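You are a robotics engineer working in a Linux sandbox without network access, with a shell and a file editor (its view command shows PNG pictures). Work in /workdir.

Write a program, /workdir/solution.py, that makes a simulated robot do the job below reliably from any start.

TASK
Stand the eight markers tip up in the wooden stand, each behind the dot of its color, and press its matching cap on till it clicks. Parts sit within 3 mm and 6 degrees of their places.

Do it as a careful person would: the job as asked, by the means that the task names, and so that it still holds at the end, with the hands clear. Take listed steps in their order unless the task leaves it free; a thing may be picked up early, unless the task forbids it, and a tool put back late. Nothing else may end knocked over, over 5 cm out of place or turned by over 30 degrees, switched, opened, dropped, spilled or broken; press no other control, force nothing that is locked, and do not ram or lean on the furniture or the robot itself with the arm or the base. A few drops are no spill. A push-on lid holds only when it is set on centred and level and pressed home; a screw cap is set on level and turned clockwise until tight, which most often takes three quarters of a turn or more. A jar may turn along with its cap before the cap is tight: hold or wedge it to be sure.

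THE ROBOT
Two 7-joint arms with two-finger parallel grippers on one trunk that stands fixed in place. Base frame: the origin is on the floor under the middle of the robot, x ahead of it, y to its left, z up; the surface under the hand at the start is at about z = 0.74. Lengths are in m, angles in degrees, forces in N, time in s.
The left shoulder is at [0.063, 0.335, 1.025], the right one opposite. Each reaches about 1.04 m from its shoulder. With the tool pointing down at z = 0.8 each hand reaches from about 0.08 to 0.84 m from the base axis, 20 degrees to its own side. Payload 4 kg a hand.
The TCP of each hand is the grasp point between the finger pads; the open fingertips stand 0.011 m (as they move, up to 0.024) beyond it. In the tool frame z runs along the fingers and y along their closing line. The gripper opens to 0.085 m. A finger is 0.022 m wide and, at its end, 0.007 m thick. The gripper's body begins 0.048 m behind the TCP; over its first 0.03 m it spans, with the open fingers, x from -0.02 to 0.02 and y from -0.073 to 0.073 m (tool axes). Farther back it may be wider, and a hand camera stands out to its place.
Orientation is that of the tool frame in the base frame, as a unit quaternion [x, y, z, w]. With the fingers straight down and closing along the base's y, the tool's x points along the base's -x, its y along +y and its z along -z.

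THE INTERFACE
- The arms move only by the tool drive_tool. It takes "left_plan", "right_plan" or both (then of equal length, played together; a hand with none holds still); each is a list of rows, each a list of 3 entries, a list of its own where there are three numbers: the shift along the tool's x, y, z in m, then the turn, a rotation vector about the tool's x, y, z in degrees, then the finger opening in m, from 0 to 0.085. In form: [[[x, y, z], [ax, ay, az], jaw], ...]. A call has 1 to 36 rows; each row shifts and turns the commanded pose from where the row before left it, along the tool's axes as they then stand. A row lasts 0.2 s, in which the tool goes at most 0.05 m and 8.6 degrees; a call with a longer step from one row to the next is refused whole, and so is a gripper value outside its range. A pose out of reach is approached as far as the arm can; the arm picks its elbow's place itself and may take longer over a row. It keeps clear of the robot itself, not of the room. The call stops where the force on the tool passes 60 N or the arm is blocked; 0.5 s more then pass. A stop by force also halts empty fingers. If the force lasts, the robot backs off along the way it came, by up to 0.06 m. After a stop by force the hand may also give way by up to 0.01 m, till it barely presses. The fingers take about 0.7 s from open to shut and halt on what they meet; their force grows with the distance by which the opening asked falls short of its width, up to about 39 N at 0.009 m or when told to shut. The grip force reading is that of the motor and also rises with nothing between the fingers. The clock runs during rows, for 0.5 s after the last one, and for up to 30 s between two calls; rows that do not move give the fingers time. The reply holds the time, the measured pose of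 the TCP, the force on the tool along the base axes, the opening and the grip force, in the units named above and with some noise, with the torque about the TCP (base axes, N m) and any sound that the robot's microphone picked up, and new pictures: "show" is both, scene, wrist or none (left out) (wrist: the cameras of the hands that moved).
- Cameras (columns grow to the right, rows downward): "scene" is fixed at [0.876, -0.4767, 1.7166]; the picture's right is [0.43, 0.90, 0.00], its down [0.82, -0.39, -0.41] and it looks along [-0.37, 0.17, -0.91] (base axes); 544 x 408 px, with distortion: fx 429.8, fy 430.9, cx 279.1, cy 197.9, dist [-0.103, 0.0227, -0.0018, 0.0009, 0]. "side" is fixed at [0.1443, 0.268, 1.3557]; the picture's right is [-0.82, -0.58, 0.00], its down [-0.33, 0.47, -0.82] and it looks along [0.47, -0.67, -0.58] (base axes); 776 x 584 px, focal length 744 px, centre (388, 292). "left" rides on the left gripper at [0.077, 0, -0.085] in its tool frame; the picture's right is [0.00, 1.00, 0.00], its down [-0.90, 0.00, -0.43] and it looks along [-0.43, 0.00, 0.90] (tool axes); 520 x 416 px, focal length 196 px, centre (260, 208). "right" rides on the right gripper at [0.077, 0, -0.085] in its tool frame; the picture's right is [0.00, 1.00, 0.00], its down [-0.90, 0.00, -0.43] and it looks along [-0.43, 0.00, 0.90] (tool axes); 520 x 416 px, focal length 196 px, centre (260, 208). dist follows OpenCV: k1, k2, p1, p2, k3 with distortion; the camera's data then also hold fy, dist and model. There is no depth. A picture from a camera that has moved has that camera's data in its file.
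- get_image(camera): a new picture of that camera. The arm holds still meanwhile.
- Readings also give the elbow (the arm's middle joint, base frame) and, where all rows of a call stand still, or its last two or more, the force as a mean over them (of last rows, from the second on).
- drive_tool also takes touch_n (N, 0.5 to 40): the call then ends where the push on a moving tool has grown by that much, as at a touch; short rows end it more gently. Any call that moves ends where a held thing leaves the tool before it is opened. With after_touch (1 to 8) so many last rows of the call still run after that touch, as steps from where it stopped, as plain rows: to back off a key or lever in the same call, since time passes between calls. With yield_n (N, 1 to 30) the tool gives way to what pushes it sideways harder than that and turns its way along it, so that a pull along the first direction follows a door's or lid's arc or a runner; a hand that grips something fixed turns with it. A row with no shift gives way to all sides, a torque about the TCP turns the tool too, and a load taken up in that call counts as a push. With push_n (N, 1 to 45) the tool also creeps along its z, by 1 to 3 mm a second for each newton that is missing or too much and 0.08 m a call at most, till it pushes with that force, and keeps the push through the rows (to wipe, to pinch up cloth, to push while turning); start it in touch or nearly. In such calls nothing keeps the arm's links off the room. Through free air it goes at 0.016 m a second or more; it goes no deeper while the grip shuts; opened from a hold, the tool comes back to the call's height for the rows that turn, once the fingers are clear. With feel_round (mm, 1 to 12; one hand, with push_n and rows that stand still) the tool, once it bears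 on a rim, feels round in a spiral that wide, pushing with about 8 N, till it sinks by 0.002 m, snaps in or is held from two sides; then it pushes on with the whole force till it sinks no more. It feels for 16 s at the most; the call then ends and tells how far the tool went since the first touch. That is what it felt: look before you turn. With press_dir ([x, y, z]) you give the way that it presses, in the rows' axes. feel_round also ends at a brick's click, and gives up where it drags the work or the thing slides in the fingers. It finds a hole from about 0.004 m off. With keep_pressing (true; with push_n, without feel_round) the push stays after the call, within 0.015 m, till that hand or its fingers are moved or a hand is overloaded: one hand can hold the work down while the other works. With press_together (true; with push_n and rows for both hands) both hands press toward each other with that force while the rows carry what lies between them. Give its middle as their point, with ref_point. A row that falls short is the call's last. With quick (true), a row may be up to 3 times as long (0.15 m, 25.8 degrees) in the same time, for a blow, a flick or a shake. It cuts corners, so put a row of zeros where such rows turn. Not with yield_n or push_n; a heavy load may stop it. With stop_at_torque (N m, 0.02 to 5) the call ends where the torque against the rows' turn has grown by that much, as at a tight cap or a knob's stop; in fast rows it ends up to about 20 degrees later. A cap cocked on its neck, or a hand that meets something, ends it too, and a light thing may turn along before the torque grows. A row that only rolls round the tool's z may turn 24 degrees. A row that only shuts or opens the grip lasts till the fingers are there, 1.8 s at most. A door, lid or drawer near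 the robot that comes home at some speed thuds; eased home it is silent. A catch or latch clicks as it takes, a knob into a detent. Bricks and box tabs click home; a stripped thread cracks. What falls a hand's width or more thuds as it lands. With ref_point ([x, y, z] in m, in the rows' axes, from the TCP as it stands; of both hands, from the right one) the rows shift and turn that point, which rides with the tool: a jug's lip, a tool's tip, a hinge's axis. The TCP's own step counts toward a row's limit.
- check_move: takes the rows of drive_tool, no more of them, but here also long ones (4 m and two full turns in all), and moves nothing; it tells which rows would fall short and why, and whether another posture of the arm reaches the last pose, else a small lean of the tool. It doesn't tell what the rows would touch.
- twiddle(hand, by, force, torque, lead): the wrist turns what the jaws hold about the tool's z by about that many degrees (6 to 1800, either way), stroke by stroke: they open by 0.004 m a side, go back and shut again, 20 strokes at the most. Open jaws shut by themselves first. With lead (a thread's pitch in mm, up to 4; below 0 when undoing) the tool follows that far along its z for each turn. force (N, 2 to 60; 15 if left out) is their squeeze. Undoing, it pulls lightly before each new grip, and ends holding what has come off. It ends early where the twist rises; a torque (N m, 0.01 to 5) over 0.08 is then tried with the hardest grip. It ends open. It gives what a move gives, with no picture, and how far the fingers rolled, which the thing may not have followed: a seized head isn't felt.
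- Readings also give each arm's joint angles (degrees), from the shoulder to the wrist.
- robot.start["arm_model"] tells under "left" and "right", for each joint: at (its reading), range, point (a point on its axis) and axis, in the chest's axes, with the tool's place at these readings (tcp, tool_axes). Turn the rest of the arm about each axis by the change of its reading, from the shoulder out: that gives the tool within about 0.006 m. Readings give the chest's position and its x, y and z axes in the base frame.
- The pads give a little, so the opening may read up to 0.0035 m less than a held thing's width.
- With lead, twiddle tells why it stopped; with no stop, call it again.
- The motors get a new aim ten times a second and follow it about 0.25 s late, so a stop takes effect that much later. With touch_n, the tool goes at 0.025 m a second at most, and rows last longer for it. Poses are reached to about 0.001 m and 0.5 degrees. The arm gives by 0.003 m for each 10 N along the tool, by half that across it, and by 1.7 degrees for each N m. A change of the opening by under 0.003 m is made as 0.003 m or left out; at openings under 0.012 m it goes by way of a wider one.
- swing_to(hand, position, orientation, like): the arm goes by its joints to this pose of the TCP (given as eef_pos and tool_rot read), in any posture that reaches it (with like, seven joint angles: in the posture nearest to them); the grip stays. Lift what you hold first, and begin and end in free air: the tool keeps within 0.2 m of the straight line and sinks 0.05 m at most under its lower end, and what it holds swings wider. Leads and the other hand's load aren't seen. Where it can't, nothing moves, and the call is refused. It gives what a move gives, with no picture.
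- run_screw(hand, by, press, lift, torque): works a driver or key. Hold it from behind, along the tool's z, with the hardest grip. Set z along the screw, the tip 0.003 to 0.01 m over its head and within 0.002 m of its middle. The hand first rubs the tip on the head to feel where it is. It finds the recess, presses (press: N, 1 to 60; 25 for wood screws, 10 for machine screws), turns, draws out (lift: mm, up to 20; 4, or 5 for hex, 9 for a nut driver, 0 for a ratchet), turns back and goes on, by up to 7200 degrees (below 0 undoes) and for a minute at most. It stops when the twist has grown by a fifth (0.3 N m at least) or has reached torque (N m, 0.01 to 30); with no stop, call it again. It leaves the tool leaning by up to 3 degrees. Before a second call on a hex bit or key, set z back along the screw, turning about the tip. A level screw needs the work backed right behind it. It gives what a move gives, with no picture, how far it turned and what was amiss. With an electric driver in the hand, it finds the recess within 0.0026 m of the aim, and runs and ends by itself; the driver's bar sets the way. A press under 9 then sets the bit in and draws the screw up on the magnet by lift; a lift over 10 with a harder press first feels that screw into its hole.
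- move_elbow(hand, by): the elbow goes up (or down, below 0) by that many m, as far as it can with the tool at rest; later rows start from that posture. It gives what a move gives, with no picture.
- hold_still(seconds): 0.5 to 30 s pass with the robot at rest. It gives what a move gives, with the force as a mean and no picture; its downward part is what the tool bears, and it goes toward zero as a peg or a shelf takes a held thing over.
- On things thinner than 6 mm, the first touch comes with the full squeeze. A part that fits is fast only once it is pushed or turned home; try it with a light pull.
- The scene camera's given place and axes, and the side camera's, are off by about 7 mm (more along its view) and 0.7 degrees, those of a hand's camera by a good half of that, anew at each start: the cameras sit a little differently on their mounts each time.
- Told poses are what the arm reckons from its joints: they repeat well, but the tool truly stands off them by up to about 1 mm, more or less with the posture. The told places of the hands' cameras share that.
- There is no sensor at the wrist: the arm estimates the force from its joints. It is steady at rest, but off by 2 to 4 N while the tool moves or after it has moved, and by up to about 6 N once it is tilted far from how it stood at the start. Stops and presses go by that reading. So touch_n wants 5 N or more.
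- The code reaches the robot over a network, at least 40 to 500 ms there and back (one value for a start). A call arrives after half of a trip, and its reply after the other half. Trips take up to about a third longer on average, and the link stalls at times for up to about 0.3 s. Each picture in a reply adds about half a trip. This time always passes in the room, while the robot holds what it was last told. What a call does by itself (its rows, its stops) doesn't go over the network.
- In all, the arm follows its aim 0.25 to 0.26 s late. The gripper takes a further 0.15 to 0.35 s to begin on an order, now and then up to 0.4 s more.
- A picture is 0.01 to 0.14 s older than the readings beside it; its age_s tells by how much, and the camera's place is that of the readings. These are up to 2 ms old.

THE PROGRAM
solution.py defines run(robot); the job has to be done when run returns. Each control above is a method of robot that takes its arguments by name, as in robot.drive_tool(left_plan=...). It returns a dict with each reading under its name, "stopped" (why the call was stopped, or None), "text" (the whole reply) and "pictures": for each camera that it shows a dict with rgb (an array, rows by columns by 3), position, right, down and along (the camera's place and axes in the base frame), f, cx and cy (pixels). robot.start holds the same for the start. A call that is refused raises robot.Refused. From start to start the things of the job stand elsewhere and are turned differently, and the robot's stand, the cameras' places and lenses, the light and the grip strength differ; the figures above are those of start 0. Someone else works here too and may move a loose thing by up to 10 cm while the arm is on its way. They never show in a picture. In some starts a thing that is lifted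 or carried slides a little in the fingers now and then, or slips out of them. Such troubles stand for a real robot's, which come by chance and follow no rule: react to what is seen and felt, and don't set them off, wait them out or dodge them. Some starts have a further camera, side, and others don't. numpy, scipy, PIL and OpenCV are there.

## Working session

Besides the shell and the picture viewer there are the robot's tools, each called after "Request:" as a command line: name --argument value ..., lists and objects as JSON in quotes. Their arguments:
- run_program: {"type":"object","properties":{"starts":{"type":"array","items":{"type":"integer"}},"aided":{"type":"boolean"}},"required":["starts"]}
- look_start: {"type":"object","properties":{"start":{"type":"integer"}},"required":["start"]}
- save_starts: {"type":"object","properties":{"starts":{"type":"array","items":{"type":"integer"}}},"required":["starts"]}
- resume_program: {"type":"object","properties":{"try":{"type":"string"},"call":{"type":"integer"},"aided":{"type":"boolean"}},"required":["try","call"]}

Start 0 reads:
time_s: 0.0
left_eef_pos: [0.5432, -0.0137, 1.0761]
left_tool_rot: [0.0, 1.0, 0.0, -0.001]
left_contact_force: [0.0, 0.0, 0.0]
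left_moment: [0.0, 0.0, 0.0]
left_gripper_width: 0.0853
left_grasp_force: 0.0
left_joint angles: [32.5, 42.6, -8.6, 38.5, 5.9, 99.2, 142.1]
left_elbow: [0.3029, 0.182, 1.3348]
right_eef_pos: [0.466, -0.4193, 1.0779]
right_tool_rot: [0.0, 1.0, 0.0, 0.0]
right_contact_force: [0.0, 0.0, 0.0]
right_moment: [0.0, 0.0, 0.0]
right_gripper_width: 0.0853
right_grasp_force: 0.0
right_joint angles: [27.6, 19.0, 56.8, 85.2, -15.9, 84.2, -150.6]
right_elbow: [0.19, -0.2711, 1.4212]
chest position: [0.0, 0.0002, 1.0247]
chest axes: [[1.0, 0.0, 0.0], [0.0, 1.0, 0.0], [0.0, 0.0, 1.0]]
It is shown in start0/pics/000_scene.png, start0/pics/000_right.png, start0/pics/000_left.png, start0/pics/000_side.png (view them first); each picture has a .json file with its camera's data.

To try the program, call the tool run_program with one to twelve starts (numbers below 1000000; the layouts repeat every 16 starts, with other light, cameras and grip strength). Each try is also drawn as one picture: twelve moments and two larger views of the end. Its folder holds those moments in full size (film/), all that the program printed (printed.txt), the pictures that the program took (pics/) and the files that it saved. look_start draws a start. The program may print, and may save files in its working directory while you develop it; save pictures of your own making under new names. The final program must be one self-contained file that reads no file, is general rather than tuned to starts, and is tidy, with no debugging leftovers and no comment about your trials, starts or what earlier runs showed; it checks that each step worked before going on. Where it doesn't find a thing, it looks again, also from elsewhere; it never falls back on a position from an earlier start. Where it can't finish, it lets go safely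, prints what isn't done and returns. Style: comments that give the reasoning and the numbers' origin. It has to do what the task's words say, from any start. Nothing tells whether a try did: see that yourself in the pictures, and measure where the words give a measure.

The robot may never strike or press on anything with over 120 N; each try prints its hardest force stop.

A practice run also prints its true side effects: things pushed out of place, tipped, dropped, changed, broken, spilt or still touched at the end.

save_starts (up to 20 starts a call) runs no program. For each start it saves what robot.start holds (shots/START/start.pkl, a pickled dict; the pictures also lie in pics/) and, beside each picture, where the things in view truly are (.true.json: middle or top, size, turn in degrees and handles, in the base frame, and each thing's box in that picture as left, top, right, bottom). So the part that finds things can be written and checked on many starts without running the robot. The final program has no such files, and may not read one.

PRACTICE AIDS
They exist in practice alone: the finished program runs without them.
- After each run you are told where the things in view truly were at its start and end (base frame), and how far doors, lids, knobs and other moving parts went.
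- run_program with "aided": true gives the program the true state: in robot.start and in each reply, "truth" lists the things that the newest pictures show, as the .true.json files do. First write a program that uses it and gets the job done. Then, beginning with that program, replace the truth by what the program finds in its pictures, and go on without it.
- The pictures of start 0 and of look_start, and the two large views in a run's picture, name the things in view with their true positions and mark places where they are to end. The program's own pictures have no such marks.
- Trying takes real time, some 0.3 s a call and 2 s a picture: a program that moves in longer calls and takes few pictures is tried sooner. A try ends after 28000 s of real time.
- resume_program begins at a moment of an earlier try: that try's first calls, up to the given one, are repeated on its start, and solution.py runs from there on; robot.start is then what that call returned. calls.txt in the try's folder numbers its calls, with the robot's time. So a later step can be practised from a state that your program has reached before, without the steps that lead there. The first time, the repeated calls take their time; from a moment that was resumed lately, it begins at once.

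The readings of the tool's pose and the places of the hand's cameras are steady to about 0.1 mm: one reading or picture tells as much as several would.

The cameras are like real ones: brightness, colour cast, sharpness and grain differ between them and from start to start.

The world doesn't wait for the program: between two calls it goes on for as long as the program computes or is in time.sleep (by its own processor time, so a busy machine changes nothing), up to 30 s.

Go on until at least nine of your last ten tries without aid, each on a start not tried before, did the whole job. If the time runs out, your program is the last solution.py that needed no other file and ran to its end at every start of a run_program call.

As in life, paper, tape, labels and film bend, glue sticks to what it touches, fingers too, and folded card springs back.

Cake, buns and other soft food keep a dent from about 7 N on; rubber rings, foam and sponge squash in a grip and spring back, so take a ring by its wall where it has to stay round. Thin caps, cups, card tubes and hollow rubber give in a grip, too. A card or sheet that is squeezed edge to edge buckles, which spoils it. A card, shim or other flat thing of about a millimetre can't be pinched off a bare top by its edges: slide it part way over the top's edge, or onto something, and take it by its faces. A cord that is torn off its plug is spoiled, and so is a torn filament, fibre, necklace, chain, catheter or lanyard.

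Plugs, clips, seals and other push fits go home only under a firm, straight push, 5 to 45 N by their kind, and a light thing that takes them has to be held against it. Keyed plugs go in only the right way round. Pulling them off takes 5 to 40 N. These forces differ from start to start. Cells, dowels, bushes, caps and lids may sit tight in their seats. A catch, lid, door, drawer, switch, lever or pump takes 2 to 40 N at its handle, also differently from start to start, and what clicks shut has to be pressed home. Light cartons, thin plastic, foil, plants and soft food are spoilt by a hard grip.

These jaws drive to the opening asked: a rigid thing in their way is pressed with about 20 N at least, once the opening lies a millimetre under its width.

```bash
cd /workdir; ls -laR . | head -50; for f in start0/pics/*.json; do echo $f; cat $f; echo; done; nproc; free -g; python3 -c "import cv2, scipy, numpy; print(cv2.__version__, scipy.__version__, numpy.__version__)"
```

```text
.:
total 16
drwxr-xr-x  4 agent agent 4096 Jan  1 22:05 .
drwxr-xr-x 22 root  root  4096 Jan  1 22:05 ..
drwxr-xr-x  2 agent agent 4096 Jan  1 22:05 pics
drwxr-xr-x  3 agent agent 4096 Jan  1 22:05 start0

./pics:
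total 8
drwxr-xr-x 2 agent agent 4096 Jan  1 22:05 .
drwxr-xr-x 4 agent agent 4096 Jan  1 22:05 ..

./start0:
total 12
drwxr-xr-x 3 agent agent 4096 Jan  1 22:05 .
drwxr-xr-x 4 agent agent 4096 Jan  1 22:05 ..
drwxr-xr-x 2 agent agent 4096 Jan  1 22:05 pics

./start0/pics:
total 1500
drwxr-xr-x 2 agent agent   4096 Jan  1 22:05 .
drwxr-xr-x 3 agent agent   4096 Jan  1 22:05 ..
-rw-r--r-- 1 agent agent    194 Jan  1  1970 000_left.json
-rw-r--r-- 1 agent agent 277102 Jan  1  1970 000_left.png
-rw-r--r-- 1 agent agent    193 Jan  1  1970 000_right.json
-rw-r--r-- 1 agent agent 300268 Jan  1  1970 000_right.png
-rw-r--r-- 1 agent agent    275 Jan  1  1970 000_scene.json
-rw-r--r-- 1 agent agent 368349 Jan  1  1970 000_scene.png
-rw-r--r-- 1 agent agent    198 Jan  1  1970 000_side.json
-rw-r--r-- 1 agent agent 559261 Jan  1  1970 000_side.png
start0/pics/000_left.json
{"position": [0.4661, -0.014, 1.1604], "right": [-0.0003, 1.0, 0.0016], "down": [0.904, -0.0004, 0.4276], "along": [0.4276, 0.0016, -0.904], "f": 196.5, "cx": 260.0, "cy": 208.0, "age_s": 0.101}
start0/pics/000_right.json
{"position": [0.3895, -0.4173, 1.162], "right": [-0.0008, 1.0, 0.0009], "down": [0.903, 0.0002, 0.4297], "along": [0.4297, 0.0012, -0.903], "f": 196.5, "cx": 260.0, "cy": 208.0, "age_s": 0.118}
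start0/pics/000_scene.json
{"position": [0.876, -0.4767, 1.7166], "right": [0.4262, 0.9046, 0.0], "down": [0.8249, -0.3887, -0.4105], "along": [-0.3713, 0.1749, -0.9119], "f": 429.8, "cx": 279.1, "cy": 197.9, "fy": 430.9, "dist": [-0.103, 0.0227, -0.0018, 0.0009, 0], "model": "radial", "age_s": 0.125}
start0/pics/000_side.json
{"position": [0.1443, 0.268, 1.3557], "right": [-0.8178, -0.5755, 0.0], "down": [-0.3334, 0.4738, -0.8151], "along": [0.4691, -0.6666, -0.5793], "f": 743.6, "cx": 388.0, "cy": 292.0, "age_s": 0.113}
2
               total        used        free      shared  buff/cache   available
Mem:               3           0           3           0           0           3
Swap:              0           0           0
4.12.0 1.16.1 2.3.5
```

View /workdir/start0/pics/000_scene.png

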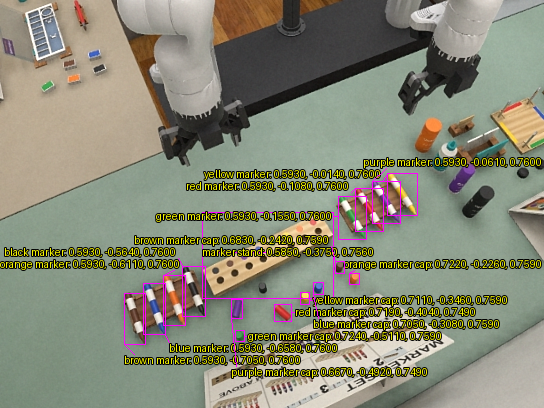

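View /workdir/start0/pics/000_right.png

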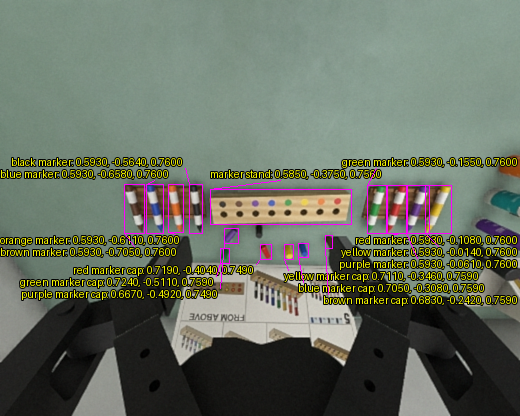

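View /workdir/start0/pics/000_left.png

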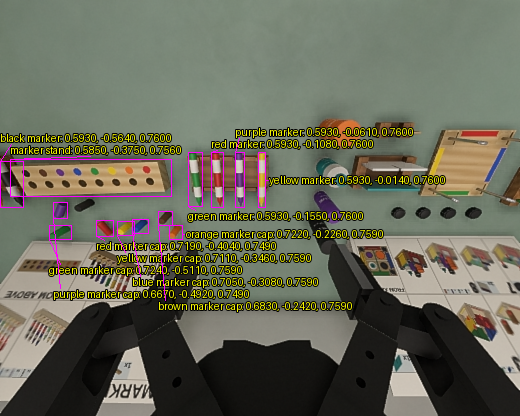

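View /workdir/start0/pics/000_side.png

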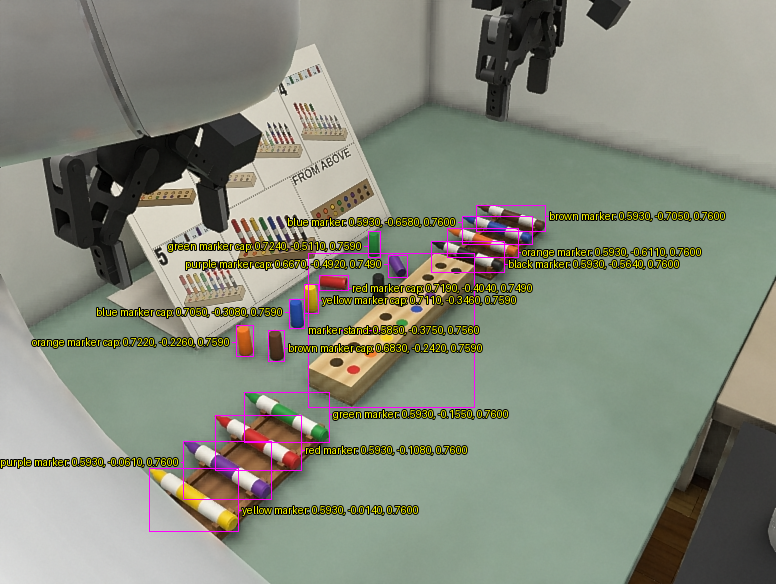

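Request:
save_starts --starts '[0,1,2,3,4,5,6,7,8,9,10,11,12,13,14,15]'

```text
shots/0: start.pkl, pics/000_scene.true.json, pics/000_right.true.json, pics/000_left.true.json, pics/000_side.true.json
shots/1: start.pkl, pics/000_scene.true.json, pics/000_right.true.json, pics/000_left.true.json, pics/000_side.true.json
shots/2: start.pkl, pics/000_scene.true.json, pics/000_right.true.json, pics/000_left.true.json, pics/000_side.true.json
shots/3: start.pkl, pics/000_scene.true.json, pics/000_right.true.json, pics/000_left.true.json, pics/000_side.true.json
shots/4: start.pkl, pics/000_scene.true.json, pics/000_right.true.json, pics/000_left.true.json, pics/000_side.true.json
shots/5: start.pkl, pics/000_scene.true.json, pics/000_right.true.json, pics/000_left.true.json, pics/000_side.true.json
shots/6: start.pkl, pics/000_scene.true.json, pics/000_right.true.json, pics/000_left.true.json, pics/000_side.true.json
shots/7: start.pkl, pics/000_scene.true.json, pics/000_right.true.json, pics/000_left.true.json, pics/000_side.true.json
shots/8: start.pkl, pics/000_scene.true.json, pics/000_right.true.json, pics/000_left.true.json, pics/000_side.true.json
shots/9: start.pkl, pics/000_scene.true.json, pics/000_right.true.json, pics/000_left.true.json, pics/000_side.true.json
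shots/10: start.pkl, pics/000_scene.true.json, pics/000_right.true.json, pics/000_left.true.json, pics/000_side.true.json
shots/11: start.pkl, pics/000_scene.true.json, pics/000_right.true.json, pics/000_left.true.json, pics/000_side.true.json
shots/12: start.pkl, pics/000_scene.true.json, pics/000_right.true.json, pics/000_left.true.json, pics/000_side.true.json
shots/13: start.pkl, pics/000_scene.true.json, pics/000_right.true.json, pics/000_left.true.json, pics/000_side.true.json
shots/14: start.pkl, pics/000_scene.true.json, pics/000_right.true.json, pics/000_left.true.json, pics/000_side.true.json
shots/15: start.pkl, pics/000_scene.true.json, pics/000_right.true.json, pics/000_left.true.json, pics/000_side.true.json
```

```bash
cd /workdir; ls -R shots/0; cat shots/0/pics/000_right.true.json; echo; python3 -c "
import pickle
d=pickle.load(open('shots/0/start.pkl','rb'))
for k,v in d.items():
    if k=='pictures':
        for c,p in v.items(): print(c,{a:(b if a!='rgb' else b.shape) for a,b in p.items()})
    else: print(k,':',v)
"
```

```text
shots/0:
pics
start.pkl

shots/0/pics:
000_left.json
000_left.png
000_left.true.json
000_right.json
000_right.png
000_right.true.json
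000_scene.json
000_scene.png
000_scene.true.json
000_side.json
000_side.png
000_side.true.json
{"time_s": 0.0, "things": [{"name": "marker stand", "centre": [0.585, -0.375, 0.756], "size": [0.304, 0.064, 0.032], "yaw": -88.0, "tilt": 0, "foot_top_z": [0.74, 0.772], "box": [210, 189, 351, 224]}, {"name": "red marker", "centre": [0.593, -0.108, 0.76], "size": [0.016, 0.016, 0.122], "yaw": -90.0, "tilt": 90, "foot_top_z": [0.752, 0.768], "box": [387, 185, 407, 233]}, {"name": "orange marker", "centre": [0.593, -0.611, 0.76], "size": [0.016, 0.016, 0.122], "yaw": -90.0, "tilt": 90, "foot_top_z": [0.752, 0.768], "box": [168, 184, 183, 232]}, {"name": "yellow marker", "centre": [0.593, -0.014, 0.76], "size": [0.016, 0.016, 0.122], "yaw": -90.0, "tilt": 90, "foot_top_z": [0.752, 0.768], "box": [425, 185, 451, 233]}, {"name": "green marker", "centre": [0.593, -0.155, 0.76], "size": [0.016, 0.016, 0.122], "yaw": -90.0, "tilt": 90, "foot_top_z": [0.752, 0.768], "box": [367, 185, 386, 233]}, {"name": "blue marker", "centre": [0.593, -0.658, 0.76], "size": [0.016, 0.016, 0.122], "yaw": -90.0, "tilt": 90, "foot_top_z": [0.752, 0.768], "box": [146, 184, 163, 233]}, {"name": "purple marker", "centre": [0.593, -0.061, 0.76], "size": [0.016, 0.016, 0.122], "yaw": -90.0, "tilt": 90, "foot_top_z": [0.752, 0.768], "box": [406, 185, 429, 233]}, {"name": "brown marker", "centre": [0.593, -0.705, 0.76], "size": [0.016, 0.016, 0.122], "yaw": -90.0, "tilt": 90, "foot_top_z": [0.752, 0.768], "box": [124, 184, 144, 233]}, {"name": "black marker", "centre": [0.593, -0.564, 0.76], "size": [0.016, 0.016, 0.122], "yaw": -90.0, "tilt": 90, "foot_top_z": [0.752, 0.768], "box": [189, 184, 202, 233]}, {"name": "red marker cap", "centre": [0.719, -0.404, 0.749], "size": [0.019, 0.019, 0.038], "yaw": 23.0,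 "tilt": 90, "foot_top_z": [0.74, 0.759], "box": [260, 244, 271, 259]}, {"name": "orange marker cap", "centre": [0.722, -0.226, 0.759], "size": [0.019, 0.019, 0.038], "yaw": -78.0, "tilt": 0, "foot_top_z": [0.74, 0.778]}, {"name": "yellow marker cap", "centre": [0.711, -0.346, 0.759], "size": [0.019, 0.019, 0.038], "yaw": -92.0, "tilt": 0, "foot_top_z": [0.74, 0.778], "box": [284, 244, 293, 259]}, {"name": "green marker cap", "centre": [0.724, -0.511, 0.759], "size": [0.019, 0.019, 0.038], "yaw": -72.0, "tilt": 0, "foot_top_z": [0.74, 0.778], "box": [220, 248, 229, 263]}, {"name": "blue marker cap", "centre": [0.705, -0.308, 0.759], "size": [0.019, 0.019, 0.038], "yaw": -109.0, "tilt": 0, "foot_top_z": [0.74, 0.778], "box": [298, 243, 308, 257]}, {"name": "purple marker cap", "centre": [0.667, -0.492, 0.749], "size": [0.019, 0.019, 0.038], "yaw": 142.0, "tilt": 90, "foot_top_z": [0.74, 0.759], "box": [224, 228, 238, 243]}, {"name": "brown marker cap", "centre": [0.683, -0.242, 0.759], "size": [0.019, 0.019, 0.038], "yaw": -108.0, "tilt": 0, "foot_top_z": [0.74, 0.778], "box": [325, 235, 332, 248]}]}
stopped : None
text : time_s: 0.0
left_eef_pos: [0.5432, -0.0137, 1.0761]
left_tool_rot: [0.0, 1.0, 0.0, -0.001]
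left_contact_force: [0.0, 0.0, 0.0]
left_moment: [0.0, 0.0, 0.0]
left_gripper_width: 0.0853
left_grasp_force: 0.0
left_joint angles: [32.5, 42.6, -8.6, 38.5, 5.9, 99.2, 142.1]
left_elbow: [0.3029, 0.182, 1.3348]
right_eef_pos: [0.466, -0.4193, 1.0779]
right_tool_rot: [0.0, 1.0, 0.0, 0.0]
right_contact_force: [0.0, 0.0, 0.0]
right_moment: [0.0, 0.0, 0.0]
right_gripper_width: 0.0853
right_grasp_force: 0.0
right_joint angles: [27.6, 19.0, 56.8, 85.2, -15.9, 84.2, -150.6]
right_elbow: [0.19, -0.2711, 1.4212]
chest position: [0.0, 0.0002, 1.0247]
chest axes: [[1.0, 0.0, 0.0], [0.0, 1.0, 0.0], [0.0, 0.0, 1.0]]
time_s : 0.0
left_eef_pos : [0.5432, -0.0137, 1.0761]
left_tool_rot : [0.0, 1.0, 0.0, -0.001]
left_contact_force : [0.0, 0.0, 0.0]
left_moment : [0.0, 0.0, 0.0]
left_gripper_width : 0.0853
left_grasp_force : 0.0
left_joint angles : [32.5, 42.6, -8.6, 38.5, 5.9, 99.2, 142.1]
left_elbow : [0.3029, 0.182, 1.3348]
right_eef_pos : [0.466, -0.4193, 1.0779]
right_tool_rot : [0.0, 1.0, 0.0, 0.0]
right_contact_force : [0.0, 0.0, 0.0]
right_moment : [0.0, 0.0, 0.0]
right_gripper_width : 0.0853
right_grasp_force : 0.0
right_joint angles : [27.6, 19.0, 56.8, 85.2, -15.9, 84.2, -150.6]
right_elbow : [0.19, -0.2711, 1.4212]
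chest position : [0.0, 0.0002, 1.0247]
chest axes : [[1.0, 0.0, 0.0], [0.0, 1.0, 0.0], [0.0, 0.0, 1.0]]
scene {'position': array([ 0.876 , -0.4767,  1.7166]), 'right': array([0.4262, 0.9046, 0.    ]), 'down': array([ 0.8249, -0.3887, -0.4105]), 'along': array([-0.3713,  0.1749, -0.9119]), 'f': 429.8, 'cx': 279.1, 'cy': 197.9, 'fy': 430.9, 'dist': array([-0.103 ,  0.0227, -0.0018,  0.0009,  0.    ]), 'model': 'radial', 'age_s': 0.125, 'rgb': (408, 544, 3)}
right {'position': array([ 0.3895, -0.4173,  1.162 ]), 'right': array([-8.e-04,  1.e+00,  9.e-04]), 'down': array([9.030e-01, 2.000e-04, 4.297e-01]), 'along': array([ 0.4297,  0.0012, -0.903 ]), 'f': 196.5, 'cx': 260.0, 'cy': 208.0, 'age_s': 0.118, 'rgb': (416, 520, 3)}
left {'position': array([ 0.4661, -0.014 ,  1.1604]), 'right': array([-3.0e-04,  1.0e+00,  1.6e-03]), 'down': array([ 9.040e-01, -4.000e-04,  4.276e-01]), 'along': array([ 0.4276,  0.0016, -0.904 ]), 'f': 196.5, 'cx': 260.0, 'cy': 208.0, 'age_s': 0.101, 'rgb': (416, 520, 3)}
side {'position': array([0.1443, 0.268 , 1.3557]), 'right': array([-0.8178, -0.5755,  0.    ]), 'down': array([-0.3334,  0.4738, -0.8151]), 'along': array([ 0.4691, -0.6666, -0.5793]), 'f': 743.6, 'cx': 388.0, 'cy': 292.0, 'age_s': 0.113, 'rgb': (584, 776, 3)}
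arm_model : {'left': {'at': [32.47, 42.63, -8.62, 38.52, 5.85, 99.2, 142.12], 'range': [[-175.0, 175.0], [-126.0, 126.0], [-175.0, 175.0], [2.0, 145.0], [-175.0, 175.0], [-117.0, 117.0], [-175.0, 175.0]], 'point': [[0.06, 0.33, -0.1284], [0.0629, 0.3345, 0.0], [0.1865, 0.2634, 0.1548], [0.3028, 0.182, 0.3102], [0.4612, 0.0506, 0.3439], [0.5436, -0.0137, 0.3607], [0.5433, -0.0138, 0.1932]], 'axis': [[0.0, 0.0, -1.0], [0.5368, 0.8437, 0.0], [0.5714, -0.3636, 0.7357], [0.6238, 0.775, -0.1015], [0.7792, -0.6064, 0.1585], [0.6143, 0.7891, -0.0008], [-0.0015, 0.0002, -1.0]], 'slides': [False, False, False, False, False, False, False], 'tcp': [0.5431, -0.0138, 0.0512], 'tool_axes': [[-1.0, 0.0003, 0.0015], [0.0003, 1.0, 0.0002], [-0.0015, 0.0002, -1.0]]}, 'right': {'at': [27.55, 19.05, 56.77, 85.25, -15.92, 84.21, -150.63], 'range': [[-175.0, 175.0], [-126.0, 126.0], [-175.0, 175.0], [2.0, 145.0], [-175.0, 175.0], [-117.0, 117.0], [-175.0, 175.0]], 'point': [[0.06, -0.33, -0.1284], [0.0625, -0.3348, 0.0], [0.1263, -0.3087, 0.1989], [0.19, -0.2715, 0.396], [0.3736, -0.3677, 0.3734], [0.4656, -0.4192, 0.3628], [0.4658, -0.4192, 0.1954]], 'axis': [[0.0, 0.0, 1.0], [-0.4626, 0.8866, 0.0], [-0.2893, -0.151, -0.9452], [0.4475, 0.8516, -0.273], [-0.8672, 0.4878, 0.0999], [0.4903, 0.8716, -0.0001], [-0.0008, 0.0006, 1.0]], 'slides': [False, False, False, False, False, False, False], 'tcp': [0.4659, -0.4193, 0.0533], 'tool_axes': [[-1.0, -0.0003, -0.0008], [-0.0003, 1.0, -0.0006], [0.0008, -0.0006, -1.0]]}}
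```

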